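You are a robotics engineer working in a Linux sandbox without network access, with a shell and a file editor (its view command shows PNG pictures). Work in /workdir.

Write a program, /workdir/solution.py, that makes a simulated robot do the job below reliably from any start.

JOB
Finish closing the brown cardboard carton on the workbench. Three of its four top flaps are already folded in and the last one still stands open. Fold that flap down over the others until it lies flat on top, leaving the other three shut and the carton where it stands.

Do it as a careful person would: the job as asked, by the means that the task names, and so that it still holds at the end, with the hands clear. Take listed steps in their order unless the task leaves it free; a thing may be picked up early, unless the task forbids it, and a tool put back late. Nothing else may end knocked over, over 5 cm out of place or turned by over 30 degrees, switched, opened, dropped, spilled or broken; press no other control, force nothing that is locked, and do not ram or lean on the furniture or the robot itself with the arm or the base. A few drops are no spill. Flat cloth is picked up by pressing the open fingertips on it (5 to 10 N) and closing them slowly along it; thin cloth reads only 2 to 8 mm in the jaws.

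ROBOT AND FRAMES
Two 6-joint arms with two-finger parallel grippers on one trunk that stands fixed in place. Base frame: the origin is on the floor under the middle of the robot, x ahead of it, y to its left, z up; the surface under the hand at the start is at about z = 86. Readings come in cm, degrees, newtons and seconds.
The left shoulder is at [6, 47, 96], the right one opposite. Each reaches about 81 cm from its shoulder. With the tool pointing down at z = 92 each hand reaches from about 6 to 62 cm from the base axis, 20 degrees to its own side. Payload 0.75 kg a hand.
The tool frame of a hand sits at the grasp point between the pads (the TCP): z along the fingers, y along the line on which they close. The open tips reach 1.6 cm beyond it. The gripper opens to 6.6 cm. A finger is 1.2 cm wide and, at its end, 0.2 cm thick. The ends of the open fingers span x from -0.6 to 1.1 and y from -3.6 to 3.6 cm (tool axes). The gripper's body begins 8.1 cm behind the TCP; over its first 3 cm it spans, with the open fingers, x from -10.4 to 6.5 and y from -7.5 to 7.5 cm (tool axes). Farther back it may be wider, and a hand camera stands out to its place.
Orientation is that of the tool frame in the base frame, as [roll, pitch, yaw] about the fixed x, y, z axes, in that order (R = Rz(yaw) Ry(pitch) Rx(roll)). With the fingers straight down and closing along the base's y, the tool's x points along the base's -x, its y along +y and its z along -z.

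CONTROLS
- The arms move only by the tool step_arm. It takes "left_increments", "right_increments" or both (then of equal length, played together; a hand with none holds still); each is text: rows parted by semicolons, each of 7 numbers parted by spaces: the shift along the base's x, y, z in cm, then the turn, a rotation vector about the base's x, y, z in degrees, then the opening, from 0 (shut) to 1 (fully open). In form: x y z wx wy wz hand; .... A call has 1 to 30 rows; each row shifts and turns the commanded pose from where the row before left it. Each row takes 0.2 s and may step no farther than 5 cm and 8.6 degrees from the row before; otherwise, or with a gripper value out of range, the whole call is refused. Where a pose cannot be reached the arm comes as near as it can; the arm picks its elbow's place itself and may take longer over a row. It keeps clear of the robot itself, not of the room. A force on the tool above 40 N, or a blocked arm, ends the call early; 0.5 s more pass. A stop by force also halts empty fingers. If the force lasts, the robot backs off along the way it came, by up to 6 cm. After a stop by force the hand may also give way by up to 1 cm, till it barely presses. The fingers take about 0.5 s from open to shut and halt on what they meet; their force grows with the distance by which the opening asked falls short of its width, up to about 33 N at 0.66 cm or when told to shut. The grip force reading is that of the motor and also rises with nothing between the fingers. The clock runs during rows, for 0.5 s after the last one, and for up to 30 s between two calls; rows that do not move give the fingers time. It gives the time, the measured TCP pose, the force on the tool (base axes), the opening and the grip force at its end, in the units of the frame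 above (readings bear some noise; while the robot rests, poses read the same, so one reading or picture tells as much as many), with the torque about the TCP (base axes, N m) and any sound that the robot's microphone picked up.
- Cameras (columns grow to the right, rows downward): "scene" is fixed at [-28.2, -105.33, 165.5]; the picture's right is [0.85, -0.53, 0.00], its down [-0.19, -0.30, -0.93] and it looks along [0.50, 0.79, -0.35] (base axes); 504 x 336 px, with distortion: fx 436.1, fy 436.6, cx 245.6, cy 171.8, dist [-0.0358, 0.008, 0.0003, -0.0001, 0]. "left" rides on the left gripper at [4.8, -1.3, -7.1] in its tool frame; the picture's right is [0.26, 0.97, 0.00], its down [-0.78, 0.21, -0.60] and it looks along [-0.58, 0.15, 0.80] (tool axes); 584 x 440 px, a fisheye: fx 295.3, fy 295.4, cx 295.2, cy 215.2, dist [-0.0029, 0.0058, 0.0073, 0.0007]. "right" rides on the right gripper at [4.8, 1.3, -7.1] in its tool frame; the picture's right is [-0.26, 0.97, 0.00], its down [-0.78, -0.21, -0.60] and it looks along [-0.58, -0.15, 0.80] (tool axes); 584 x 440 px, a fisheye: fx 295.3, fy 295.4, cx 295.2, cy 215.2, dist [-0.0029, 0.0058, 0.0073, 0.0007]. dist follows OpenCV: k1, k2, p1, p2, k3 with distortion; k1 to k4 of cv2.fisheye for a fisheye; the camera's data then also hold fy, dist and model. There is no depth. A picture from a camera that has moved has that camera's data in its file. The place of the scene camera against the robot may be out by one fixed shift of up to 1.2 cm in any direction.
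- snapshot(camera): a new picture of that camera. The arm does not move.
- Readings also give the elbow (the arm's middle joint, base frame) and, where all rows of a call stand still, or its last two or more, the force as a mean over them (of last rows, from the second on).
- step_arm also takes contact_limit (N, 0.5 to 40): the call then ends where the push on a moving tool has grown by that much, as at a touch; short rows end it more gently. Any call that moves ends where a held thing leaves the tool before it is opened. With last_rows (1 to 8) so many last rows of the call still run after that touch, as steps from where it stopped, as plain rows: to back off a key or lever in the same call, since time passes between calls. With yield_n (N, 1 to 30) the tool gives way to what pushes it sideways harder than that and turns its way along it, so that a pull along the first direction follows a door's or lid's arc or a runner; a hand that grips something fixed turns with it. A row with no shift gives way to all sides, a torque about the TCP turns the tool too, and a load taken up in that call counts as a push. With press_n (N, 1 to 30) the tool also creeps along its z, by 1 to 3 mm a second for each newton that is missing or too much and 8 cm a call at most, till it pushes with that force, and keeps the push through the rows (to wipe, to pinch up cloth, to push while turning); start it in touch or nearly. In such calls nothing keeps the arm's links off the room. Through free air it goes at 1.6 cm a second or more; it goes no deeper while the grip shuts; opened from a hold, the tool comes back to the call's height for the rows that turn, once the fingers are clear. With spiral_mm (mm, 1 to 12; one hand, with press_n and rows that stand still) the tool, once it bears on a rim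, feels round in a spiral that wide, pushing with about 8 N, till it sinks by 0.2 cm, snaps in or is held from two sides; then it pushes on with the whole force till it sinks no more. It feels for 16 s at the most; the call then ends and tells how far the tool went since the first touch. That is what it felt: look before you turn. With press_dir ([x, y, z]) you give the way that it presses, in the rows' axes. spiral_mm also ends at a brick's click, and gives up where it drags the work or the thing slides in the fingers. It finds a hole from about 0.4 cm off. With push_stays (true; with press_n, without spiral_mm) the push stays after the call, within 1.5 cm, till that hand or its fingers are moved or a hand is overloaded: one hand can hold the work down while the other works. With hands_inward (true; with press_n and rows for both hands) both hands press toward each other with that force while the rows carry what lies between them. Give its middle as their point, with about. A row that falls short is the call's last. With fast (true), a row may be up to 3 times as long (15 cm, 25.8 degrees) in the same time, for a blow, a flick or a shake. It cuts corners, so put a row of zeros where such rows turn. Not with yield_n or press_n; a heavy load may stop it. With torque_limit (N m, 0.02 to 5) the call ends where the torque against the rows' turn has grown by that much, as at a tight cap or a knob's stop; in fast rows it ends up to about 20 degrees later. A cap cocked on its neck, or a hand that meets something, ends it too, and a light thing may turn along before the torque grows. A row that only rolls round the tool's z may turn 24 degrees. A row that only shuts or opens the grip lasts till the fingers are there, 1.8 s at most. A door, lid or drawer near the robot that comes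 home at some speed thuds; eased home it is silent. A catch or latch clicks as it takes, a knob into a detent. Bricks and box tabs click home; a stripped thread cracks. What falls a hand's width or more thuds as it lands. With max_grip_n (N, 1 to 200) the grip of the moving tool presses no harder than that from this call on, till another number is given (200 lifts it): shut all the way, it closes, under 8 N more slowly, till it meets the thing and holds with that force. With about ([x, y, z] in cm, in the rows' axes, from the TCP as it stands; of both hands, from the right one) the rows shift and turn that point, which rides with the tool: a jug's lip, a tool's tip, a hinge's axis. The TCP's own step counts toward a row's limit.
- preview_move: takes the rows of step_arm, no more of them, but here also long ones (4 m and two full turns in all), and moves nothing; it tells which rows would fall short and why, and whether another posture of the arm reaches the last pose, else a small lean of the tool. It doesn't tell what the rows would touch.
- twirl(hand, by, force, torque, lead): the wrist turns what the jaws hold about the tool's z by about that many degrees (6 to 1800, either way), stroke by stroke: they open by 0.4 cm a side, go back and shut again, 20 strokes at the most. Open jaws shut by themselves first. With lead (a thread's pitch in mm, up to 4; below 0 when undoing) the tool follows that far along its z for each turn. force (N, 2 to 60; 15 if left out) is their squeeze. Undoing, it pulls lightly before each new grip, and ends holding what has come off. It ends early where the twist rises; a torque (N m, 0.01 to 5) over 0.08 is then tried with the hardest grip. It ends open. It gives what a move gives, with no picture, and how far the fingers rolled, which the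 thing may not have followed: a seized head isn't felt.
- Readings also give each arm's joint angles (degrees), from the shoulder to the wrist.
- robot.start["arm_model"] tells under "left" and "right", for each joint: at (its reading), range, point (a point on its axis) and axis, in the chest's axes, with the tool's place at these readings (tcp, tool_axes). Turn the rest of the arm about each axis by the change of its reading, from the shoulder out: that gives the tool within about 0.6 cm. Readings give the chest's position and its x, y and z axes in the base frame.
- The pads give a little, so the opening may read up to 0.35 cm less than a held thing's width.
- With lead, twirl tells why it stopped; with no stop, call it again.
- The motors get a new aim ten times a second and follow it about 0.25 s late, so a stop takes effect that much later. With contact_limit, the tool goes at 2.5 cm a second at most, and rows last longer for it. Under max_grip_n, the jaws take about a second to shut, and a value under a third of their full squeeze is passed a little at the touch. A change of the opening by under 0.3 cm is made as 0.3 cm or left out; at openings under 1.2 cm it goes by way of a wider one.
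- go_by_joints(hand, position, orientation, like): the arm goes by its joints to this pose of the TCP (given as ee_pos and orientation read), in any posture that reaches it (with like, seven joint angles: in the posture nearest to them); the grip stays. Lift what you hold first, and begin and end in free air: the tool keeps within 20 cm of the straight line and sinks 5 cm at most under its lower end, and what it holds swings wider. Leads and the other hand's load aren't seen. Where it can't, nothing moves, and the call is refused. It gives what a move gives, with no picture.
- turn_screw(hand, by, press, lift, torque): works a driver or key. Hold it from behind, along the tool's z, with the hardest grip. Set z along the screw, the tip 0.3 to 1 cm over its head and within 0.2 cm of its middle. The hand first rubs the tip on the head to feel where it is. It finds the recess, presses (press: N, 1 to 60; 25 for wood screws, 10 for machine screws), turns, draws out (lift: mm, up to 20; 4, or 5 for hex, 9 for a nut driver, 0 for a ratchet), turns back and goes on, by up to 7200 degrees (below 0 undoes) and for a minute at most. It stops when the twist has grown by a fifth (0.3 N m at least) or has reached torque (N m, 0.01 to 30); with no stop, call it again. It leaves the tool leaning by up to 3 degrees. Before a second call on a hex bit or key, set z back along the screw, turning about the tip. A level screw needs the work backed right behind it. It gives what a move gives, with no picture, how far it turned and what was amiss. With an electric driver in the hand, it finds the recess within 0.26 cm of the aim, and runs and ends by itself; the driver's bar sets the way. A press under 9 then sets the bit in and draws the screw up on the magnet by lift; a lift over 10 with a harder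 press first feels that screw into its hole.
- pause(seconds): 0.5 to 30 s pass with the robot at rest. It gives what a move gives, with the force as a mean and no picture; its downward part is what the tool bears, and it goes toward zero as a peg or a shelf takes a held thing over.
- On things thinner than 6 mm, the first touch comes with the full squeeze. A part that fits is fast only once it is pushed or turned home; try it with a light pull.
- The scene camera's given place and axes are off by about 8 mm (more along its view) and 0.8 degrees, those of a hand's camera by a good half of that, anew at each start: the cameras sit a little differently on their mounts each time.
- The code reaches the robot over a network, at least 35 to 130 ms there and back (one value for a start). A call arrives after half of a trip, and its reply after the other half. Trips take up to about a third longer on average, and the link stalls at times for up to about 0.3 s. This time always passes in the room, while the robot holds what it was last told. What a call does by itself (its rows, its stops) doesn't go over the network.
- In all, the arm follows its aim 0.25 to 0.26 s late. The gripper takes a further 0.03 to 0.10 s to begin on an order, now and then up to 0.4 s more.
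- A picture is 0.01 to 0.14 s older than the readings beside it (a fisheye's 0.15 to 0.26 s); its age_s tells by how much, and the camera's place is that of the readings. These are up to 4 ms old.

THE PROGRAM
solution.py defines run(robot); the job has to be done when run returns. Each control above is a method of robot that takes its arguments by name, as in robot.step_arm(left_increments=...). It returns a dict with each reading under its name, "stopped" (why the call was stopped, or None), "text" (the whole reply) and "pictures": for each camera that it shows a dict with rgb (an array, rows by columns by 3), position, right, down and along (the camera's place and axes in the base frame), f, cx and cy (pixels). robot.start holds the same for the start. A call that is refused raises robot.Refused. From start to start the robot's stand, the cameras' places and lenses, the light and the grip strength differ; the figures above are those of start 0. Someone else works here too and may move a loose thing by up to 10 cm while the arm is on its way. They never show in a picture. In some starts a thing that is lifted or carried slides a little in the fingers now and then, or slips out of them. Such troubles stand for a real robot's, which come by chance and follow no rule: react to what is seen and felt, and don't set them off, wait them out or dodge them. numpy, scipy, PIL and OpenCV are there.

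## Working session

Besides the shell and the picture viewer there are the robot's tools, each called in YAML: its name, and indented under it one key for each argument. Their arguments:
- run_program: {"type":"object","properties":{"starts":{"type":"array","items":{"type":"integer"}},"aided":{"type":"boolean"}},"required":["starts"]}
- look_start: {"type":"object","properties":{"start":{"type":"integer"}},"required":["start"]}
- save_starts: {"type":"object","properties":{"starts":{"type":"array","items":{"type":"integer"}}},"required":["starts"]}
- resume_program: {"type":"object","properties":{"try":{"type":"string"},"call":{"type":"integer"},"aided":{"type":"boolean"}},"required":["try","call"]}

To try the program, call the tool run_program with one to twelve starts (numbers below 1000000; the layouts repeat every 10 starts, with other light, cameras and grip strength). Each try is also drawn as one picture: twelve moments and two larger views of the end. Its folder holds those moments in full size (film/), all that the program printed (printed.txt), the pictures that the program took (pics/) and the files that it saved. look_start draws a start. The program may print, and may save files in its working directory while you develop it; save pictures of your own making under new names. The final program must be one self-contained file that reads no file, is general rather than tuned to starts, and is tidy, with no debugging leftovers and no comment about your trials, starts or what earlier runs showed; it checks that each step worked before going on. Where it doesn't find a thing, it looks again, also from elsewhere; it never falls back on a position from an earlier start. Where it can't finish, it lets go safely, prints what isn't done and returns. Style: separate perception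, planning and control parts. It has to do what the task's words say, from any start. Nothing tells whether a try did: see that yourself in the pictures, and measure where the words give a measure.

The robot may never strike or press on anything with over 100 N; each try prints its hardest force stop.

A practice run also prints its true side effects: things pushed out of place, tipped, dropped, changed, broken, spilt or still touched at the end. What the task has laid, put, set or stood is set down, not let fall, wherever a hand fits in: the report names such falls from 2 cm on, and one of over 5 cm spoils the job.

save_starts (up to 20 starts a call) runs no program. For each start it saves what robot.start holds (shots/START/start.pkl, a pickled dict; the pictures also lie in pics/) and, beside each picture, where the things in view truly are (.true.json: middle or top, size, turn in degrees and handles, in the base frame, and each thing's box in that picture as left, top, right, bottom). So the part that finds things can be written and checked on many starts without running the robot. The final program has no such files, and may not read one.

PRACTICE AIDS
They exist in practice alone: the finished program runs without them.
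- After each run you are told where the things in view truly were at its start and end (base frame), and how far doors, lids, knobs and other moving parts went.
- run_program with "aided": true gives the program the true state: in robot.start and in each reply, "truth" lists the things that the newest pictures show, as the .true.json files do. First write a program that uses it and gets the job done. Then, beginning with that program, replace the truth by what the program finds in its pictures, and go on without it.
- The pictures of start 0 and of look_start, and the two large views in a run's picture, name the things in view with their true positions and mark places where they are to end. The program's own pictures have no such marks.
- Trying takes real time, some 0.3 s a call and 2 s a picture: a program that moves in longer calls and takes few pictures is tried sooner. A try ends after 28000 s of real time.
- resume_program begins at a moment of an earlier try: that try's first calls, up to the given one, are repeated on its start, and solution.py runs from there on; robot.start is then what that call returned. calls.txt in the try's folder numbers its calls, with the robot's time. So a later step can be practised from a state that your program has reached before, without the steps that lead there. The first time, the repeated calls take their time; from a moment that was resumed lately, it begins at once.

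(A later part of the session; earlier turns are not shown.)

View /workdir/m_scene.png

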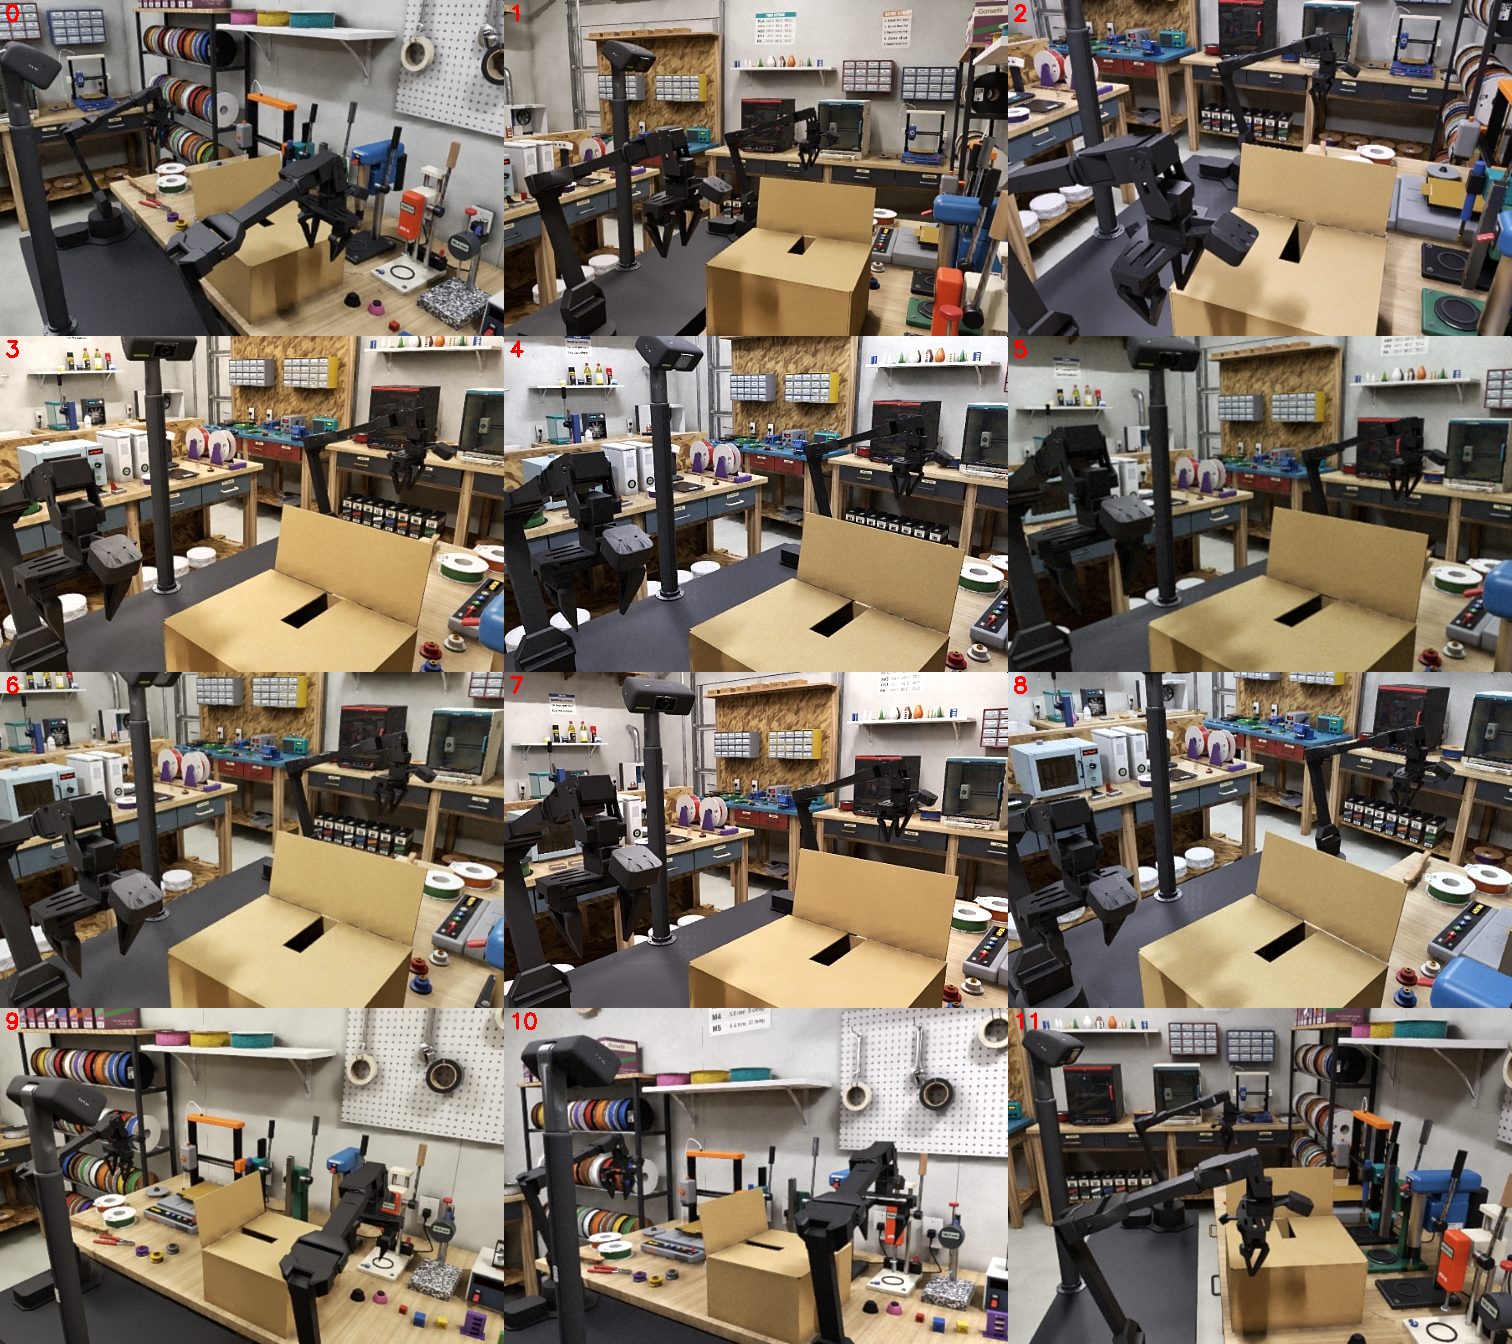

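View /workdir/m_right.png

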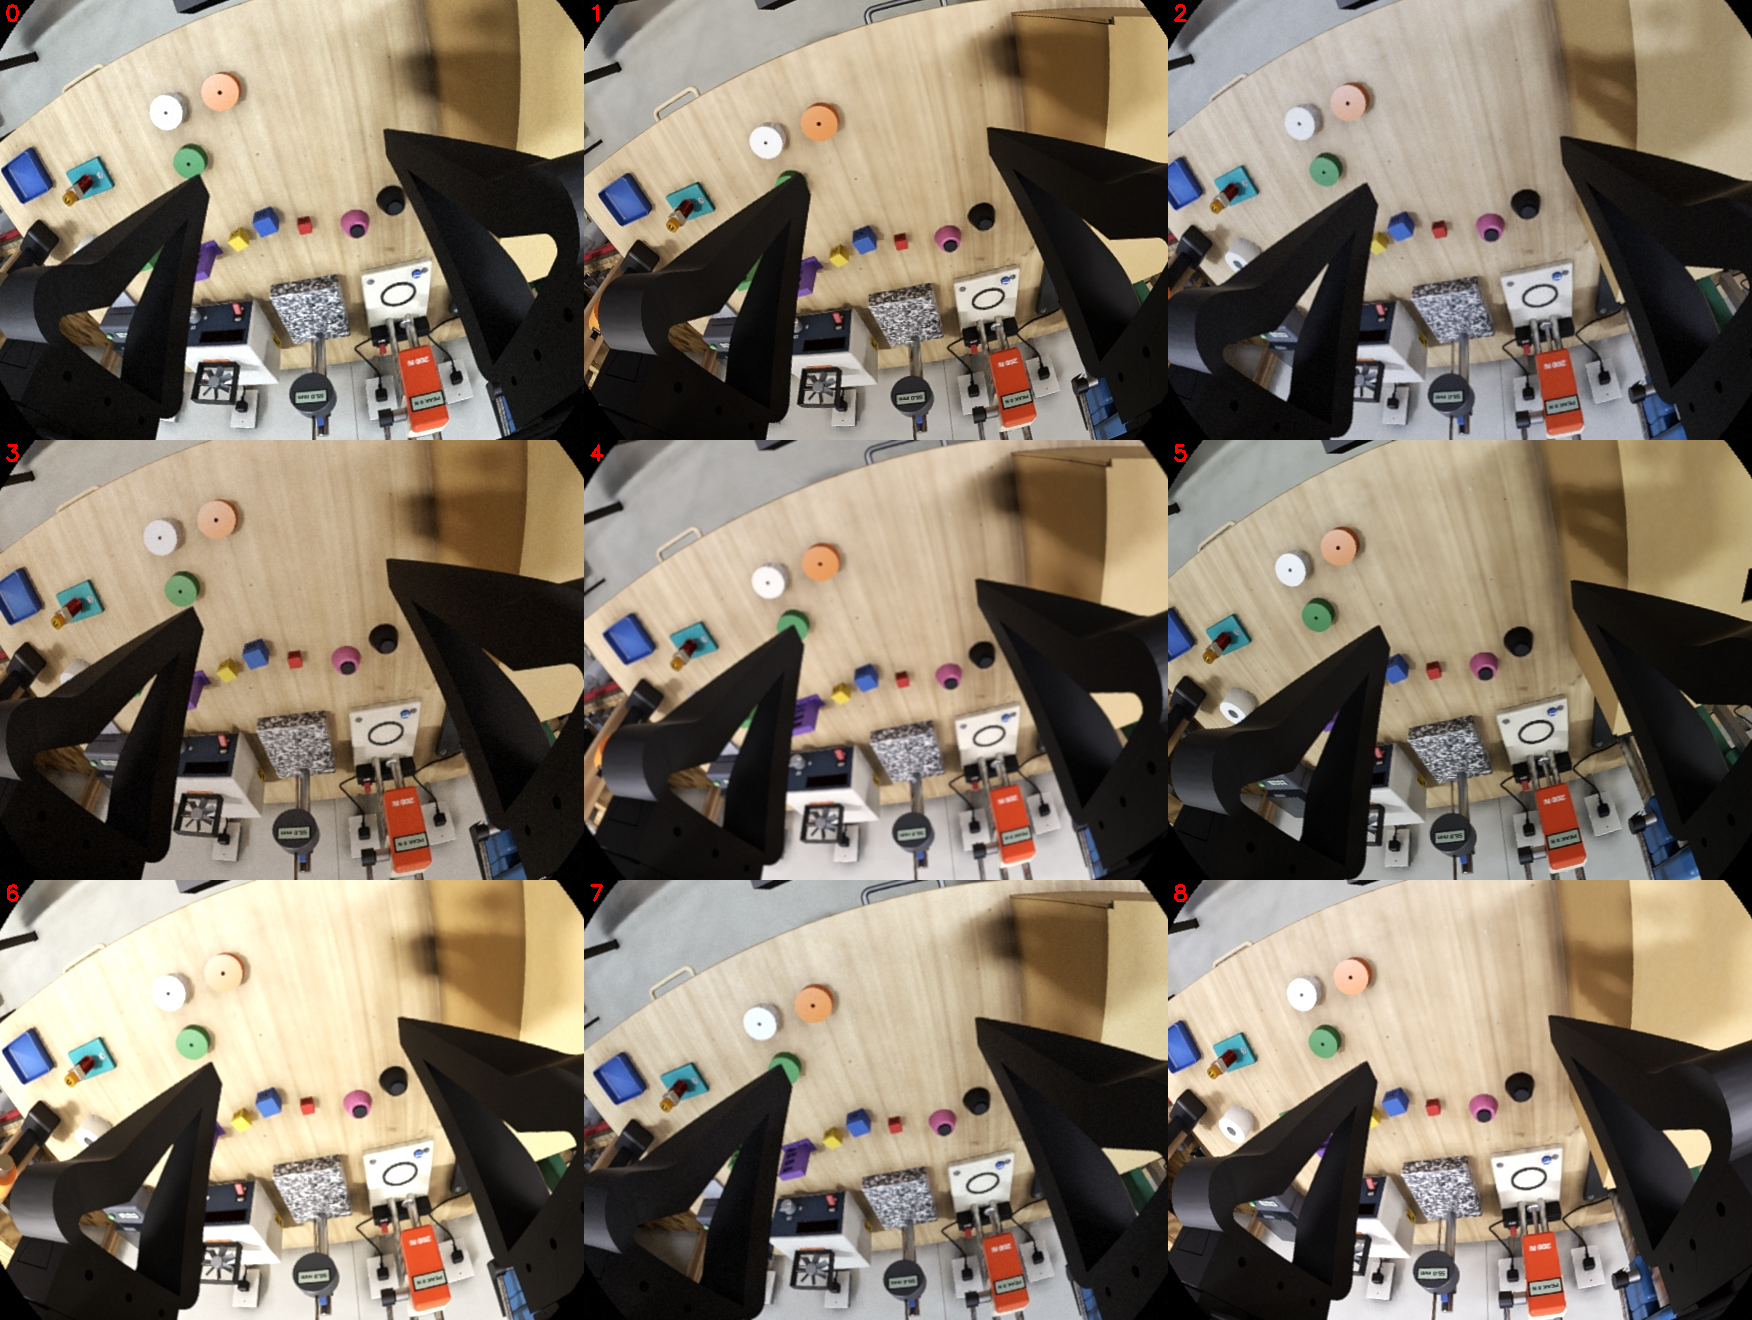

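```bash
cd /workdir; cat > kin.py <<'E'
import pickle,numpy as np
from scipy.spatial.transform import Rotation as Rot
from scipy.optimize import least_squares
s=pickle.load(open('/workdir/shots/0/start.pkl','rb'))
def fk(hand,q):
    m=s['arm_model'][hand]
    R=np.eye(3);t=np.zeros(3);pts=[]
    for i in range(7):
        a=np.array(m['axis'][i]);p=np.array(m['point'][i])
        pts.append(R@p+t)
        if np.linalg.norm(a)<.5: continue
        Ri=Rot.from_rotvec(a/np.linalg.norm(a)*np.radians(q[i]-m['at'][i])).as_matrix()
        t=R@(p-Ri@p)+t;R=R@Ri
    c=np.array([0,0,96.])
    return R@np.array(m['tcp'])+t+c,R@np.array(m['tool_axes']).T,np.array(pts)+c
def ik(hand,p,R,q0=None):
    m=s['arm_model'][hand]
    q0=np.array(m['at'] if q0 is None else q0,float)
    idx=[0,1,3,4,5,6];rg=np.array(m['range'])[idx]
    def f(x):
        q=np.zeros(7);q[idx]=x
        P,Q,_=fk(hand,q)
        return np.r_[P-p,30*Rot.from_matrix(Q@R.T).as_rotvec()]
    r=least_squares(f,np.clip(q0[idx],rg[:,0]+.1,rg[:,1]-.1),bounds=(rg[:,0],rg[:,1]))
    q=np.zeros(7);q[idx]=r.x
    return q,np.linalg.norm(r.fun)
def tool(az,tilt):
    R0=np.diag([-1.,1,-1])
    return Rot.from_euler('z',az,degrees=True).as_matrix()@Rot.from_euler('y',-tilt,degrees=True).as_matrix()@R0
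if __name__=='__main__':
    np.set_printoptions(precision=1,suppress=True)
    for p in [(39,8,114),(39,0,114),(39,-10,105),(39,-15,105),(44,-10,105),(33,-15,105),(39,-25,105),(30,-25,105),(49,-15,105)]:
        for az in (-60,-75,-90):
            print(p,az,end=': ')
            for tilt in (20,30,40,50,60,75):
                q,e=ik('left',np.array(p,float),tool(az,tilt))
                print(f'{tilt}:{e:.1f}({q[3]:.0f})',end=' ')
            print()
E
python3 kin.py
```

```text
(39, 8, 114) -60: 20:0.0(47) 30:0.0(64) 40:0.0(77) 50:0.0(88) 60:0.0(98) 75:0.0(109) 
(39, 8, 114) -75: 20:0.0(44) 30:0.0(60) 40:0.0(73) 50:0.0(84) 60:0.0(93) 75:0.0(104) 
(39, 8, 114) -90: 20:0.0(38) 30:0.0(54) 40:0.0(66) 50:0.0(77) 60:0.0(85) 75:0.0(96) 
(39, 0, 114) -60: 20:1.7(11) 30:0.0(36) 40:0.0(58) 50:0.0(72) 60:0.0(83) 75:0.0(96) 
(39, 0, 114) -75: 20:2.0(11) 30:0.0(31) 40:0.0(54) 50:0.0(68) 60:0.0(80) 75:0.0(92) 
(39, 0, 114) -90: 20:2.6(11) 30:0.2(11) 40:0.0(45) 50:0.0(60) 60:0.0(71) 75:0.0(84) 
(39, -10, 105) -60: 20:3.9(11) 30:1.0(11) 40:0.0(43) 50:0.0(60) 60:0.0(72) 75:0.0(84) 
(39, -10, 105) -75: 20:4.1(11) 30:1.3(11) 40:0.0(39) 50:0.0(58) 60:0.0(70) 75:0.0(81) 
(39, -10, 105) -90: 20:4.6(11) 30:2.2(11) 40:0.0(23) 50:0.0(48) 60:0.0(61) 75:0.0(73) 
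(39, -15, 105) -60: 20:7.2(11) 30:4.3(11) 40:1.5(11) 50:0.0(36) 60:0.0(55) 75:0.0(70) 
(39, -15, 105) -75: 20:7.3(11) 30:4.5(11) 40:1.8(11) 50:0.0(32) 60:0.0(52) 75:0.0(67) 
(39, -15, 105) -90: 20:7.9(11) 30:5.3(11) 40:2.9(11) 50:0.5(11) 60:0.0(40) 75:0.0(57) 
(44, -10, 105) -60: 20:5.9(11) 30:3.0(11) 40:0.2(11) 50:0.0(48) 60:0.0(62) 75:0.0(76) 
(44, -10, 105) -75: 20:6.2(11) 30:3.4(11) 40:0.8(11) 50:0.0(42) 60:0.0(57) 75:0.0(71) 
(44, -10, 105) -90: 20:6.8(11) 30:4.4(11) 40:2.1(11) 50:0.0(17) 60:0.0(44) 75:0.0(59) 
(33, -15, 105) -60: 20:5.2(11) 30:2.4(11) 40:0.0(27) 50:0.0(52) 60:0.0(65) 75:0.0(78) 
(33, -15, 105) -75: 20:5.3(11) 30:2.4(11) 40:0.0(26) 50:0.0(51) 60:0.0(65) 75:0.0(78) 
(33, -15, 105) -90: 20:5.7(11) 30:3.0(11) 40:0.5(11) 50:0.0(44) 60:0.0(58) 75:0.0(71) 
(39, -25, 105) -60: 20:14.2(11) 30:11.4(11) 40:8.7(11) 50:6.1(11) 60:3.8(11) 75:1.0(11) 
(39, -25, 105) -75: 20:14.2(11) 30:11.5(11) 40:8.8(11) 50:6.3(11) 60:4.0(11) 75:1.2(11) 
(39, -25, 105) -90: 20:14.7(11) 30:12.1(11) 40:9.7(11) 50:7.4(11) 60:5.4(11) 75:2.9(11) 
(30, -25, 105) -60: 20:11.7(11) 30:8.9(11) 40:6.2(11) 50:3.6(11) 60:1.3(11) 75:0.0(39) 
(30, -25, 105) -75: 20:11.6(11) 30:8.7(11) 40:6.0(11) 50:3.4(11) 60:0.9(11) 75:0.0(42) 
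(30, -25, 105) -90: 20:11.8(11) 30:9.2(11) 40:6.6(11) 50:4.1(11) 60:1.9(11) 75:0.0(32) 
(49, -15, 105) -60: 20:11.2(11) 30:8.4(11) 40:5.6(11) 50:3.0(11) 60:0.6(11) 75:0.0(45) 
(49, -15, 105) -75: 20:11.5(11) 30:8.9(11) 40:6.3(11) 50:3.8(11) 60:1.6(11) 75:0.0(34) 
(49, -15, 105) -90: 20:12.2(11) 30:9.9(11) 40:7.7(11) 50:5.6(11) 60:3.7(11) 75:1.5(11) 
```

```bash
cd /workdir; cat > solution.py <<'E'
import numpy as np, pickle
from scipy.spatial.transform import Rotation as Rot
np.set_printoptions(precision=2,suppress=True)
def tool(az,tilt):
    return Rot.from_euler('z',az,degrees=True)*Rot.from_euler('y',-tilt,degrees=True)*Rot.from_matrix(np.diag([-1.,1,-1]))
class Arm:
    def __init__(s,robot,hand):
        s.robot=robot;s.hand=hand;r=robot.start
        s.p=np.array(r[hand+'_ee_pos']);s.R=Rot.from_euler('xyz',r[hand+'_orientation'],degrees=True)
    def go(s,poses,grip=0,step=3,**kw):
        rows=[]
        for p,R in poses:
            d=p-s.p;w=np.degrees((R*s.R.inv()).as_rotvec())
            n=int(max(1,np.ceil(np.linalg.norm(d)/step),np.ceil(np.linalg.norm(w)/6)))
            rows+=[' '.join(f'{v:.3f}' for v in [*d/n,*w/n,grip])]*n
            s.p=p;s.R=R
        for i in range(0,len(rows),30):
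            r=s.robot.step_arm(**{s.hand+'_increments':';'.join(rows[i:i+30])},**kw)
        h=s.hand
        Rm=Rot.from_euler('xyz',r[h+'_orientation'],degrees=True)
        print(r['t'],'cmd',s.p,'err',np.array(r[h+'_ee_pos'])-s.p,np.degrees((Rm*s.R.inv()).as_rotvec()),'F',r[h+'_ft_force'],r['stopped'],flaps(r),list(r['pictures']))
        return r
def flaps(r):
    return {t['name'][:5]:t['now'] for t in r.get('truth',[]) if 'carton' in t['name']}
def run(robot):
    T={t['name']:t for t in robot.start['truth']}
    f=T['front carton flap'];H=np.array(f['pivot'])
    L=Arm(robot,'left')
    def pose(th,r=9.5,off=0.3,dx=-2):
        t=np.radians(th);u=np.array([0,-np.cos(t),np.sin(t)]);n=np.array([0,np.sin(t),np.cos(t)])
        R=tool(-75,42+28*min(th,100)/100)
        tip=H+r*u+off*n+[dx,0,0]
        return tip-1.6*R.apply([0,0,1]),R
    p,R=pose(100,off=6)
    r=L.go([(p+[0,12,6],R),(p,R)])
    print(r['text'])
    for th in (100,90,75,60,45,30,15,8,4,0):
        r=L.go([pose(th)],step=1)
        print(flaps(robot.snapshot(camera='scene')))
    for off in (0,-0.5,-1):
        r=L.go([pose(0,off=off)],step=1)
        print(flaps(robot.snapshot(camera='scene')))
    r=L.go([pose(0,off=5)],step=1)
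    for i in range(3):
        print(flaps(robot.snapshot(camera='scene')))
        robot.pause(seconds=3)
    p,R=pose(0,off=12)
    L.go([(p+[0,15,0],R)])
    print(flaps(robot.snapshot(camera='scene')))
E
```

```text
(no output)
```

run_program:
  starts: [1]
  aided: true

```text
start 1: the program crashed; ended at 5 s after 1 calls; force stops 0; side effects: none; picture: runs/002_start1/film.png
truly, at the start (base frame, cm): front carton flap middle [44.0, 1.6, 111.6], turned to 100.0 degrees (shut 0.0, open 255.0); purple idler wheel bearing middle [35.0, 38.0, 88.6], slid to 0.0 (shut 0.0, open 0.7); pliers middle [33.3, 52.7, 86.8], turned -70.0 degrees; back carton flap middle [44.0, -22.6, 104.2], turned to -0.0 degrees (shut 0.0, open 255.0); idler wheel middle [35.0, 38.0, 87.1], turned -180.0 degrees; printed spacer middle [35.0, -57.0, 86.9], turned -180.0 degrees; yellow idler wheel bearing middle [35.0, 30.0, 88.6], slid to 0.0 (shut 0.0, open 0.7); idler wheel middle [35.0, 30.0, 87.1], turned -180.0 degrees; right carton flap middle [34.4, -15.0, 104.2], turned to -0.0 degrees (shut 0.0, open 255.0); printed spacer middle [35.0, -65.0, 86.9], turned -180.0 degrees; wire brush middle [34.0, 73.0, 88.0], turned -80.0 degrees; idler wheel middle [43.0, 30.0, 87.1], turned -180.0 degrees; printed spacer middle [43.0, -65.0, 86.9], turned 180.0 degrees; sample spool middle [47.5, 67.0, 88.1], turned -70.0 degrees; mini printer load button middle [59.2, 45.7, 90.5], slid to -0.0 (shut 0.0, open 0.3); mini printer home button middle [59.2, 49.1, 90.5], slid to -0.0 (shut 0.0, open 0.3)
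truly, at the end (base frame, cm): front carton flap middle [44.0, 1.6, 111.6], turned to 100.0 degrees (shut 0.0, open 255.0); right carton flap middle [34.4, -15.0, 104.2], turned to -0.0 degrees (shut 0.0, open 255.0); left carton flap middle [53.6, -15.0, 104.2], turned to -0.0 degrees (shut 0.0, open 255.0); back carton flap middle [44.0, -22.6, 104.2], turned to -0.0 degrees (shut 0.0, open 255.0); open carton middle [44.0, -15.0, 95.0], turned -180.0 degrees; printed spacer middle [35.0, -57.0, 86.9], turned -180.0 degrees; yellow idler wheel bearing middle [35.0, 30.0, 88.6], slid to 0.0 (shut 0.0, open 0.7); hub with insert middle [60.0, 14.0, 87.1], turned -90.0 degrees; idler wheel middle [43.0, 30.0, 87.1], turned -180.0 degrees; idler wheel middle [35.0, 30.0, 87.1], turned -180.0 degrees; printed spacer middle [35.0, -65.0, 86.9], turned -180.0 degrees; hub with insert middle [60.0, 27.0, 87.1], turned -90.0 degrees; printed spacer middle [43.0, -65.0, 86.9], turned 180.0 degrees; purple idler wheel bearing middle [35.0, 38.0, 88.6], slid to 0.0 (shut 0.0, open 0.7); mini printer power switch middle [59.8, 34.8, 91.3], turned to 50.0 degrees (shut 0.0, open 50.0); idler wheel middle [35.0, 38.0, 87.1], turned -180.0 degrees
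truly, parts that move: front carton flap turns from 0 (shut) to 255 (open) degrees: 100 at the start, 100 to 100 on the way, 100 at the end; purple idler wheel bearing slides from 0 (shut) to 7 (open) mm: 0 at the start, 0 to 0 on the way, 0 at the end; back carton flap turns from 0 (shut) to 255 (open) degrees: -0 at the start, -0 to -0 on the way, -0 at the end; yellow idler wheel bearing slides from 0 (shut) to 7 (open) mm: 0 at the start, 0 to 0 on the way, 0 at the end; right carton flap turns from 0 (shut) to 255 (open) degrees: -0 at the start, -0 to -0 on the way, -0 at the end; mini printer load button slides from 0 (shut) to 3 (open) mm: -0 at the start, -0 to -0 on the way, -0 at the end; mini printer home button slides from 0 (shut) to 3 (open) mm: -0 at the start, -0 to -0 on the way, -0 at the end; left carton flap turns from 0 (shut) to 255 (open) degrees: -0 at the start, -0 to -0 on the way, -0 at the end
Traceback (most recent call last):
  File "solution.py", line 35, in run
    r=L.go([(p+[0,12,6],R),(p,R)])
  File "solution.py", line 21, in go
    print(r['t'],'cmd',s.p,'err',np.array(r[h+'_ee_pos'])-s.p,np.degrees((Rm*s.R.inv()).as_rotvec()),'F',r[h+'_ft_force'],r['stopped'],flaps(r),list(r['pictures']))
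                                                                                                                                       ~~~~~^^^
  File "solution.py", line 24, in flaps
    return {t['name'][:5]:t['now'] for t in r.get('truth',[]) if 'carton' in t['name']}
                          ~^^^^^^^
KeyError: 'now'
```

```bash
cd /workdir; python3 - <<'E'
s=open('solution.py').read()
s=s.replace("t['name'][:5]:t['now']","t['name'][:5]:t.get('now',(t['centre'],t.get('yaw'),t.get('size')))")
open('solution.py','w').write(s)
E
```

```text
(no output)
```

run_program:
  starts: [1]
  aided: true

```text
start 1: the program ran to its end; ended at 36 s after 36 calls; force stops 0; side effects: none; picture: runs/003_start1/film.png
truly, at the start (base frame, cm): front carton flap middle [44.0, 1.6, 111.6], turned to 100.0 degrees (shut 0.0, open 255.0); purple idler wheel bearing middle [35.0, 38.0, 88.6], slid to 0.0 (shut 0.0, open 0.7); pliers middle [33.3, 52.7, 86.8], turned -70.0 degrees; back carton flap middle [44.0, -22.6, 104.2], turned to -0.0 degrees (shut 0.0, open 255.0); idler wheel middle [35.0, 38.0, 87.1], turned -180.0 degrees; printed spacer middle [35.0, -57.0, 86.9], turned -180.0 degrees; yellow idler wheel bearing middle [35.0, 30.0, 88.6], slid to 0.0 (shut 0.0, open 0.7); idler wheel middle [35.0, 30.0, 87.1], turned -180.0 degrees; right carton flap middle [34.4, -15.0, 104.2], turned to -0.0 degrees (shut 0.0, open 255.0); printed spacer middle [35.0, -65.0, 86.9], turned -180.0 degrees; wire brush middle [34.0, 73.0, 88.0], turned -80.0 degrees; idler wheel middle [43.0, 30.0, 87.1], turned -180.0 degrees; printed spacer middle [43.0, -65.0, 86.9], turned 180.0 degrees; sample spool middle [47.5, 67.0, 88.1], turned -70.0 degrees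; mini printer load button middle [59.2, 45.7, 90.5], slid to -0.0 (shut 0.0, open 0.3); mini printer home button middle [59.2, 49.1, 90.5], slid to -0.0 (shut 0.0, open 0.3)
truly, at the end (base frame, cm): front carton flap middle [44.0, -7.4, 104.2], turned to -0.0 degrees (shut 0.0, open 255.0); right carton flap middle [34.4, -15.0, 104.2], turned to -0.0 degrees (shut 0.0, open 255.0); left carton flap middle [53.6, -15.0, 104.2], turned to -0.0 degrees (shut 0.0, open 255.0); back carton flap middle [44.0, -22.6, 104.2], turned to -0.0 degrees (shut 0.0, open 255.0); open carton middle [44.0, -15.0, 95.0], turned -180.0 degrees; printed spacer middle [35.0, -57.0, 86.9], turned -180.0 degrees; printed spacer middle [35.0, -65.0, 86.9], turned -180.0 degrees; hub with insert middle [60.0, 14.0, 87.1], turned -90.0 degrees; printed spacer middle [43.0, -65.0, 86.9], turned 180.0 degrees; yellow idler wheel bearing middle [35.0, 30.0, 88.6], slid to 0.0 (shut 0.0, open 0.7); idler wheel middle [43.0, 30.0, 87.1], turned -180.0 degrees; arbor press ram middle [78.5, 1.0, 107.9], slid to -0.0 (shut -0.1, open 5.0); idler wheel middle [35.0, 30.0, 87.1], turned -180.0 degrees; black damper foot rubber cap middle [57.0, -38.0, 88.6], slid to -0.0 (shut 0.0, open 0.7); test cube middle [55.5, -57.5, 87.5], turned -80.0 degrees; insert press hot tip middle [78.5, 20.0, 109.3], slid to -0.0 (shut -0.1, open 4.8)
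truly, parts that move: front carton flap turns from 0 (shut) to 255 (open) degrees: 100 at the start, -0 to 100 on the way, -0 at the end; purple idler wheel bearing slides from 0 (shut) to 7 (open) mm: 0 at the start, 0 to 0 on the way, 0 at the end; back carton flap turns from 0 (shut) to 255 (open) degrees: -0 at the start, -0 to -0 on the way, -0 at the end; yellow idler wheel bearing slides from 0 (shut) to 7 (open) mm: 0 at the start, 0 to 0 on the way, 0 at the end; right carton flap turns from 0 (shut) to 255 (open) degrees: -0 at the start, -0 to -0 on the way, -0 at the end; mini printer load button slides from 0 (shut) to 3 (open) mm: -0 at the start, -0 to -0 on the way, -0 at the end; mini printer home button slides from 0 (shut) to 3 (open) mm: -0 at the start, -0 to -0 on the way, -0 at the end; left carton flap turns from 0 (shut) to 255 (open) degrees: -0 at the start, -0 to -0 on the way, -0 at the end
0.0, 'open ': ([44.0, -15.0, 95.0], -180.0, [34.0, 30.0, 18.0])} []
{'front': -0.0, 'right': -0.0, 'left ': -0.0, 'back ': -0.0, 'open ': ([44.0, -15.0, 95.0], -180.0, [34.0, 30.0, 18.0])}
17.6 cmd [ 41.72  -8.27 105.59] err [0.18 0.25 0.83] [-1.14 -0.39  0.47] F [-14.7, 22.7, -0.3] None {'front': -0.0, 'right': -0.0, 'left ': -0.0, 'back ': -0.0, 'open ': ([44.0, -15.0, 95.0], -180.0, [34.0, 30.0, 18.0])} []
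{'front': -0.0, 'right': -0.0, 'left ': -0.0, 'back ': -0.0, 'open ': ([44.0, -15.0, 95.0], -180.0, [34.0, 30.0, 18.0])}
18.5 cmd [ 41.72  -8.27 105.29] err [0.24 0.16 1.12] [-1.39 -0.6   0.4 ] F [12.3, -13.6, 21.3] None {'front': -0.0, 'right': -0.0, 'left ': -0.0, 'back ': -0.0, 'open ': ([44.0, -15.0, 95.0], -180.0, [34.0, 30.0, 18.0])} []
{'front': -0.0, 'right': -0.0, 'left ': -0.0, 'back ': -0.0, 'open ': ([44.0, -15.0, 95.0], -180.0, [34.0, 30.0, 18.0])}
19.4 cmd [ 41.72  -8.27 104.79] err [0.24 0.18 1.6 ] [-1.74 -0.85  0.44] F [12.2, -12.1, 21.3] None {'front': -0.0, 'right': -0.0, 'left ': -0.0, 'back ': -0.0, 'open ': ([44.0, -15.0, 95.0], -180.0, [34.0, 30.0, 18.0])} []
{'front': -0.0, 'right': -0.0, 'left ': -0.0, 'back ': -0.0, 'open ': ([44.0, -15.0, 95.0], -180.0, [34.0, 30.0, 18.0])}
20.3 cmd [ 41.72  -8.27 104.29] err [0.27 0.12 2.11] [-2.01 -0.99  0.41] F [7.1, -4.8, 20.0] None {'front': -0.0, 'right': -0.0, 'left ': -0.0, 'back ': -0.0, 'open ': ([44.0, -15.0, 95.0], -180.0, [34.0, 30.0, 18.0])} []
{'front': -0.0, 'right': -0.0, 'left ': -0.0, 'back ': -0.0, 'open ': ([44.0, -15.0, 95.0], -180.0, [34.0, 30.0, 18.0])}
22.3 cmd [ 41.72  -8.27 110.29] err [ 0.1   0.04 -0.64] [ 0.19  0.44 -0.03] F [-9.0, 11.2, -3.1] None {'front': -0.0, 'right': -0.0, 'left ': -0.0, 'back ': -0.0, 'open ': ([44.0, -15.0, 95.0], -180.0, [34.0, 30.0, 18.0])} []
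{'front': -0.0, 'right': -0.0, 'left ': -0.0, 'back ': -0.0, 'open ': ([44.0, -15.0, 95.0], -180.0, [34.0, 30.0, 18.0])}
{'front': -0.0, 'right': -0.0, 'left ': -0.0, 'back ': -0.0, 'open ': ([44.0, -15.0, 95.0], -180.0, [34.0, 30.0, 18.0])}
{'front': -0.0, 'right': -0.0, 'left ': -0.0, 'back ': -0.0, 'open ': ([44.0, -15.0, 95.0], -180.0, [34.0, 30.0, 18.0])}
35.3 cmd [ 41.72   6.73 117.29] err [ 0.45 -0.78 -1.88] [0.85 1.41 0.11] F [17.3, -15.9, 9.6] None {'front': -0.0, 'right': -0.0, 'left ': -0.0, 'back ': -0.0, 'open ': ([44.0, -15.0, 95.0], -180.0, [34.0, 30.0, 18.0])} []
{'front': -0.0, 'right': -0.0, 'left ': -0.0, 'back ': -0.0, 'open ': ([44.0, -15.0, 95.0], -180.0, [34.0, 30.0, 18.0])}
```

```bash
cd /workdir; ls runs/003_start1 runs/003_start1/*/; sed "s/'right': -0.0, 'left ': -0.0, 'back ': -0.0, //; s/, \[34.0, 30.0, 18.0\]//" runs/003_start1/printed.txt; cat runs/003_start1/calls.txt | cut -c1-200
```

```text
runs/003_start1:
calls.txt
film
film.png
pics
printed.txt
solution.py

runs/003_start1/film/:
00_0s.png
01_7s.png
02_9s.png
03_11s.png
04_13s.png
05_16s.png
06_18s.png
07_20s.png
08_22s.png
09_26s.png
10_35s.png
11_36s.png

runs/003_start1/pics/:
000_left.json
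000_left.png
000_right.json
000_right.png
000_scene.json
000_scene.png
004_scene.json
004_scene.png
006_scene.json
006_scene.png
008_scene.json
008_scene.png
010_scene.json
010_scene.png
012_scene.json
012_scene.png
014_scene.json
014_scene.png
016_scene.json
016_scene.png
018_scene.json
018_scene.png
020_scene.json
020_scene.png
022_scene.json
022_scene.png
024_scene.json
024_scene.png
026_scene.json
026_scene.png
028_scene.json
028_scene.png
030_scene.json
030_scene.png
032_scene.json
032_scene.png
034_scene.json
034_scene.png
038_scene.json
038_scene.png
5.0 cmd [ 41.61   9.21 112.96] err [-0.42  0.11 -0.57] [ 0.41  0.76 -0.29] F [-9.9, 7.5, -2.3] None {'front': 100.0, 'open ': ([44.0, -15.0, 95.0], -180.0)} []
t: 5.0
left_ee_pos: [41.19, 9.32, 112.39]
left_orientation: [-178.2, 69.4, 106.4]
left_ft_force: [-9.9, 7.5, -2.3]
left_moment: [0.07, 0.04, -0.28]
left_grip_width: 0.0
left_gripper_force: 24.3
left_joint angles: [32.7, 1.9, 0.0, 100.4, 72.7, 41.7, -84.8]
left_elbow: [11.79, 43.31, 125.81]
right_ee_pos: [30.04, -47.0, 115.79]
right_orientation: [-179.7, -0.5, -179.7]
right_ft_force: [-0.1, -0.6, -0.1]
right_moment: [0.06, -0.07, 0.07]
right_grip_width: 6.59
right_gripper_force: 0.1
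right_joint angles: [0.2, -19.2, 0.0, 90.8, -0.3, 108.9, -0.2]
right_elbow: [1.82, -46.99, 126.31]
left joints allow a turn about the tool's z of: [90.0, -260.0]
chest position: [-0.01, 0.0, 96.01]
chest axes: [[1.0, 0.0, 0.0], [0.0, 1.0, 0.0], [0.0, 0.0, 1.0]]
6.8 cmd [ 41.61   3.6  113.95] err [-0.28  0.1  -0.48] [ 0.32  0.7  -0.19] F [-10.9, 13.1, -5.1] None {'front': 97.7, 'open ': ([44.0, -15.0, 95.0], -180.0)} []
{'front': 97.7, 'open ': ([44.0, -15.0, 95.0], -180.0)}
8.0 cmd [ 41.62   1.92 114.22] err [ 0.07  0.23 -0.48] [0.15 0.2  0.23] F [-12.0, 12.5, -6.2] None {'front': 87.7, 'open ': ([44.0, -15.0, 95.0], -180.0)} []
{'front': 87.6, 'open ': ([44.0, -15.0, 95.0], -180.0)}
9.3 cmd [ 41.63  -0.59 114.08] err [-0.04  0.17 -0.47] [0.1  0.4  0.19] F [-13.0, 12.9, -6.7] None {'front': 71.4, 'open ': ([44.0, -15.0, 95.0], -180.0)} []
{'front': 71.2, 'open ': ([44.0, -15.0, 95.0], -180.0)}
10.7 cmd [ 41.65  -2.97 113.31] err [-0.06  0.08 -0.68] [0.34 0.64 0.15] F [-11.1, 13.2, -4.6] None {'front': 54.3, 'open ': ([44.0, -15.0, 95.0], -180.0)} []
{'front': 54.1, 'open ': ([44.0, -15.0, 95.0], -180.0)}
12.0 cmd [ 41.66  -5.05 111.96] err [-0.05 -0.03 -0.62] [-0.01  0.42  0.03] F [-15.2, 17.4, -9.0] None {'front': 37.2, 'open ': ([44.0, -15.0, 95.0], -180.0)} []
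{'front': 37.1, 'open ': ([44.0, -15.0, 95.0], -180.0)}
13.3 cmd [ 41.68  -6.69 110.13] err [-0.05  0.24 -0.54] [0.21 0.39 0.02] F [-15.7, 19.8, -9.1] None {'front': 22.5, 'open ': ([44.0, -15.0, 95.0], -180.0)} []
{'front': 22.4, 'open ': ([44.0, -15.0, 95.0], -180.0)}
14.7 cmd [ 41.7   -7.78 107.96] err [ 0.17  0.16 -0.69] [0.1  0.39 0.24] F [-17.2, 21.9, -10.6] None {'front': 5.6, 'open ': ([44.0, -15.0, 95.0], -180.0)} []
{'front': 5.4, 'open ': ([44.0, -15.0, 95.0], -180.0)}
15.8 cmd [ 41.71  -8.09 106.87] err [ 0.21  0.14 -0.43] [-0.15  0.33  0.05] F [-16.5, 23.3, -7.7] None {'front': -0.0, 'open ': ([44.0, -15.0, 95.0], -180.0)} []
{'front': -0.0, 'open ': ([44.0, -15.0, 95.0], -180.0)}
16.7 cmd [ 41.72  -8.2  106.23] err [0.19 0.21 0.2 ] [-0.66 -0.18  0.3 ] F [-16.1, 21.8, -3.6] None {'front': -0.0, 'open ': ([44.0, -15.0, 95.0], -180.0)} []
{'front': -0.0, 'open ': ([44.0, -15.0, 95.0], -180.0)}
17.6 cmd [ 41.72  -8.27 105.59] err [0.18 0.25 0.83] [-1.14 -0.39  0.47] F [-14.7, 22.7, -0.3] None {'front': -0.0, 'open ': ([44.0, -15.0, 95.0], -180.0)} []
{'front': -0.0, 'open ': ([44.0, -15.0, 95.0], -180.0)}
18.5 cmd [ 41.72  -8.27 105.29] err [0.24 0.16 1.12] [-1.39 -0.6   0.4 ] F [12.3, -13.6, 21.3] None {'front': -0.0, 'open ': ([44.0, -15.0, 95.0], -180.0)} []
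{'front': -0.0, 'open ': ([44.0, -15.0, 95.0], -180.0)}
19.4 cmd [ 41.72  -8.27 104.79] err [0.24 0.18 1.6 ] [-1.74 -0.85  0.44] F [12.2, -12.1, 21.3] None {'front': -0.0, 'open ': ([44.0, -15.0, 95.0], -180.0)} []
{'front': -0.0, 'open ': ([44.0, -15.0, 95.0], -180.0)}
20.3 cmd [ 41.72  -8.27 104.29] err [0.27 0.12 2.11] [-2.01 -0.99  0.41] F [7.1, -4.8, 20.0] None {'front': -0.0, 'open ': ([44.0, -15.0, 95.0], -180.0)} []
{'front': -0.0, 'open ': ([44.0, -15.0, 95.0], -180.0)}
22.3 cmd [ 41.72  -8.27 110.29] err [ 0.1   0.04 -0.64] [ 0.19  0.44 -0.03] F [-9.0, 11.2, -3.1] None {'front': -0.0, 'open ': ([44.0, -15.0, 95.0], -180.0)} []
{'front': -0.0, 'open ': ([44.0, -15.0, 95.0], -180.0)}
{'front': -0.0, 'open ': ([44.0, -15.0, 95.0], -180.0)}
{'front': -0.0, 'open ': ([44.0, -15.0, 95.0], -180.0)}
35.3 cmd [ 41.72   6.73 117.29] err [ 0.45 -0.78 -1.88] [0.85 1.41 0.11] F [17.3, -15.9, 9.6] None {'front': -0.0, 'open ': ([44.0, -15.0, 95.0], -180.0)} []
{'front': -0.0, 'open ': ([44.0, -15.0, 95.0], -180.0)}
1 5.0 s step_arm
2 6.8 s step_arm
3 6.9 s snapshot
4 8.0 s step_arm
5 8.1 s snapshot
6 9.3 s step_arm
7 9.4 s snapshot
8 10.7 s step_arm
9 10.8 s snapshot
10 12.0 s step_arm
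11 12.1 s snapshot
12 13.3 s step_arm
13 13.4 s snapshot
14 14.7 s step_arm
15 14.8 s snapshot
16 15.8 s step_arm
17 15.8 s snapshot
18 16.7 s step_arm
19 16.8 s snapshot
20 17.6 s step_arm
21 17.7 s snapshot
22 18.5 s step_arm
23 18.6 s snapshot
24 19.4 s step_arm
25 19.5 s snapshot
26 20.3 s step_arm
27 20.4 s snapshot
28 22.3 s step_arm
29 22.4 s snapshot
30 26.0 s pause
31 26.1 s snapshot
32 29.7 s pause
33 29.9 s snapshot
34 33.5 s pause
35 35.3 s step_arm
36 35.5 s snapshot
```

View /workdir/runs/003_start1/film.png

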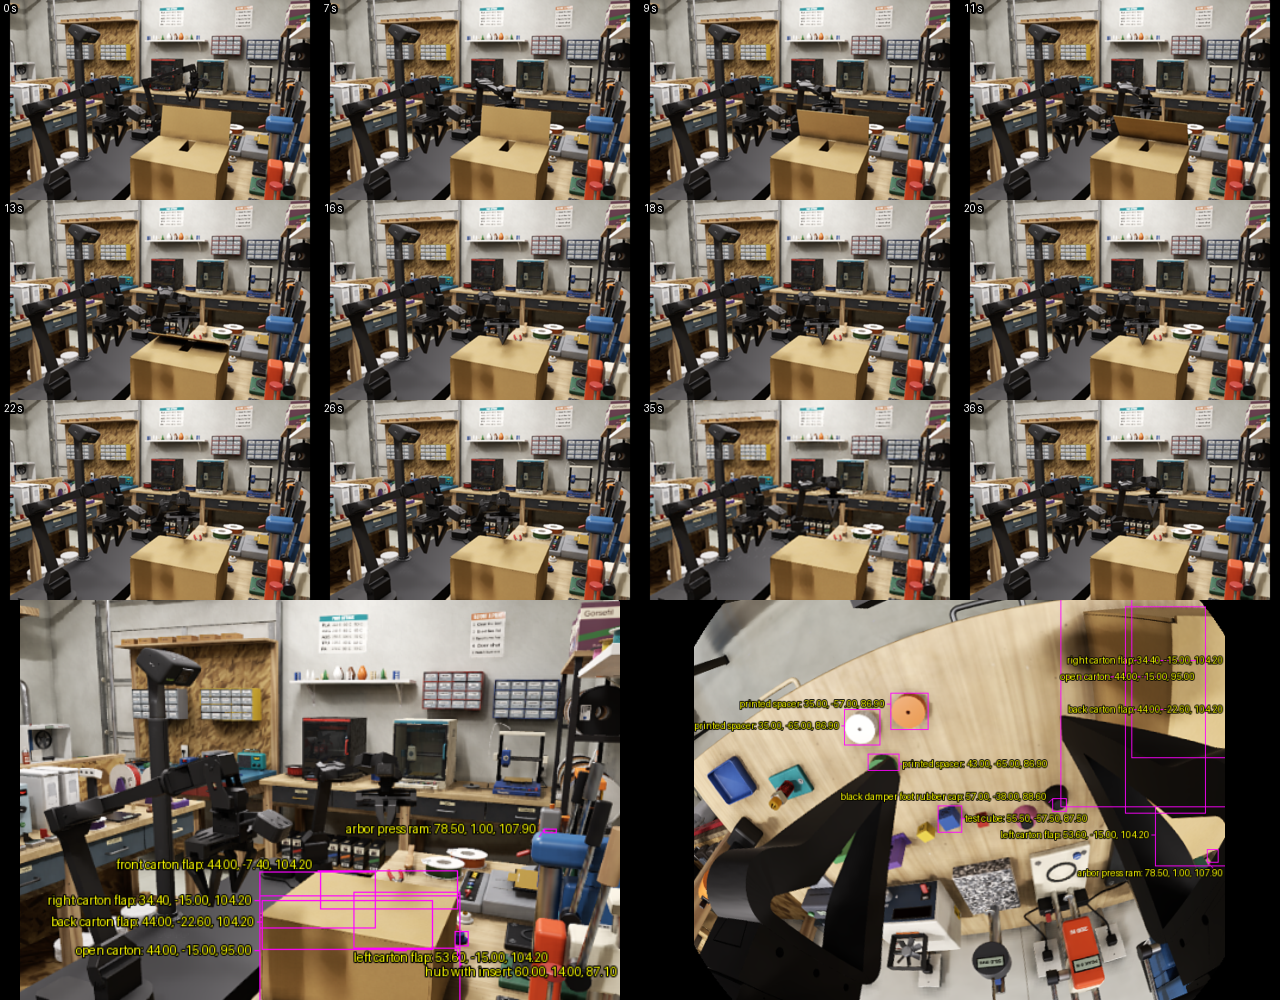

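```bash
cd /workdir; cat > t1.py <<'E'
from kin import *
np.set_printoptions(precision=1,suppress=True)
for hand,sg in (('right',-1),('left',1)):
  for p in [(22,50,128),(25,45,132),(25,45,138),(25,40,135),(28,35,130),(30,30,130),(30,25,128),(20,40,140)]:
    p=np.array(p,float)*[1,sg,1]
    d=np.array([40,-10,106])-p
    az=np.degrees(np.arctan2(d[1],d[0]));t=np.degrees(np.arctan2(np.hypot(*d[:2]),-d[2]))
    for dt in (10,18):
        q,e=ik(hand,p,tool(az,t-dt));print(hand,p,round(az),round(t-dt),q,round(e,2))
E
python3 t1.py; cat runs/003_start1/pics/004_scene.json
```

```text
right [ 22. -50. 128.] 66 53 [-54.2 -25.7   0.   89.5  62.  126.  -84.1] 3.54
right [ 22. -50. 128.] 66 45 [-50.3 -25.7   0.   85.5  54.1 126.  -83.8] 3.36
right [ 25. -45. 132.] 67 46 [-38.3 -21.6   0.   70.9  59.2 126.  -66. ] 0.71
right [ 25. -45. 132.] 67 38 [-30.6 -20.6   0.   66.6  49.4 126.  -64. ] 1.34
right [ 25. -45. 138.] 67 40 [-29.1 -15.4   0.   52.4  57.  126.  -52.4] 4.2
right [ 25. -45. 138.] 67 32 [-21.1 -16.2   0.   52.4  45.1 126.  -53.3] 5.59
right [ 25. -40. 135.] 63 39 [-17.7 -18.3   0.   54.7  49.2 124.6 -45.4] 0.0
right [ 25. -40. 135.] 63 31 [ -7.5 -16.7   0.   51.4  37.8 126.  -42.8] 1.22
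right [ 28. -35. 130.] 64 39 [  2.2 -22.9   0.   72.2  35.5 106.4 -44.4] 0.0
right [ 28. -35. 130.] 64 31 [  8.8 -18.6   0.   64.7  27.5 112.5 -40.2] 0.0
right [ 30. -30. 130.] 63 33 [ 20.8 -14.4   0.   62.   22.5 105.7 -31.3] 0.0
right [ 30. -30. 130.] 63 25 [ 25.1  -8.4   0.   52.5  16.8 115.  -28.5] 0.0
right [ 30. -25. 128.] 56 29 [ 36.7 -11.5   0.   62.6   9.6 100.9 -15.4] 0.0
right [ 30. -25. 128.] 56 21 [ 38.6  -4.8   0.   52.4   6.8 111.9 -14. ] 0.0
right [ 20. -40. 140.] 56 37 [ -9.8 -21.    0.   45.3  43.8 126.  -29.7] 3.29
right [ 20. -40. 140.] 56 29 [  5.  -21.5   0.   47.1  28.7 126.  -27.6] 5.06
left [ 22.  50. 128.] -73 61 [-51.4 -23.7   0.   92.9  67.8 126.  -86.8] 4.94
left [ 22.  50. 128.] -73 53 [-48.8 -24.    0.   89.   60.3 126.  -87.3] 4.78
left [ 25.  45. 132.] -75 55 [-40.4 -20.8   0.   77.1  69.4 126.  -71.3] 1.53
left [ 25.  45. 132.] -75 47 [-35.2 -20.1   0.   72.3  61.  126.  -70.3] 1.98
left [ 25.  45. 138.] -75 51 [-34.8 -13.9   0.   56.   72.1 126.  -55.8] 3.8
left [ 25.  45. 138.] -75 43 [-28.6 -14.5   0.   54.5  61.6 126.  -56.9] 5.08
left [ 25.  40. 135.] -73 51 [-28.4 -19.8   0.   64.4  66.4 124.  -56.1] 0.0
left [ 25.  40. 135.] -73 43 [-21.1 -17.2   0.   57.3  57.5 126.  -53. ] 0.41
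left [ 28.  35. 130.] -75 53 [-10.6 -24.4   0.   81.4  55.7 106.2 -60.7] 0.0
left [ 28.  35. 130.] -75 45 [ -4.9 -21.5   0.   74.4  47.2 109.4 -56.4] 0.0
left [ 30.  30. 130.] -76 50 [  6.2 -19.7   0.   76.   46.3  98.  -52.1] 0.0
left [ 30.  30. 130.] -76 42 [ 11.1 -15.9   0.   68.1  38.3 103.6 -47.3] 0.0
left [ 30.  25. 128.] -74 49 [ 20.8 -20.2   0.   80.3  37.2  86.4 -44.2] 0.0
left [ 30.  25. 128.] -74 41 [ 24.8 -15.9   0.   72.2  29.7  93.7 -39.2] 0.0
left [ 20.  40. 140.] -68 48 [-27.7 -20.4   0.   50.8  69.1 126.  -40.1] 2.85
left [ 20.  40. 140.] -68 40 [-15.  -20.3   0.   48.7  54.8 126.  -38.5] 4.12
{"position": [74.91, -115.84, 145.8], "right": [0.9171, 0.3987, 0.0], "down": [0.0766, -0.1763, -0.9814], "along": [-0.3912, 0.9, -0.1922], "f": 436.1, "cx": 245.6, "cy": 171.8, "fy": 436.6, "dist": [-0.0358, 0.008, 0.0003, -0.0001, 0], "model": "radial", "age_s": 0.058}
```

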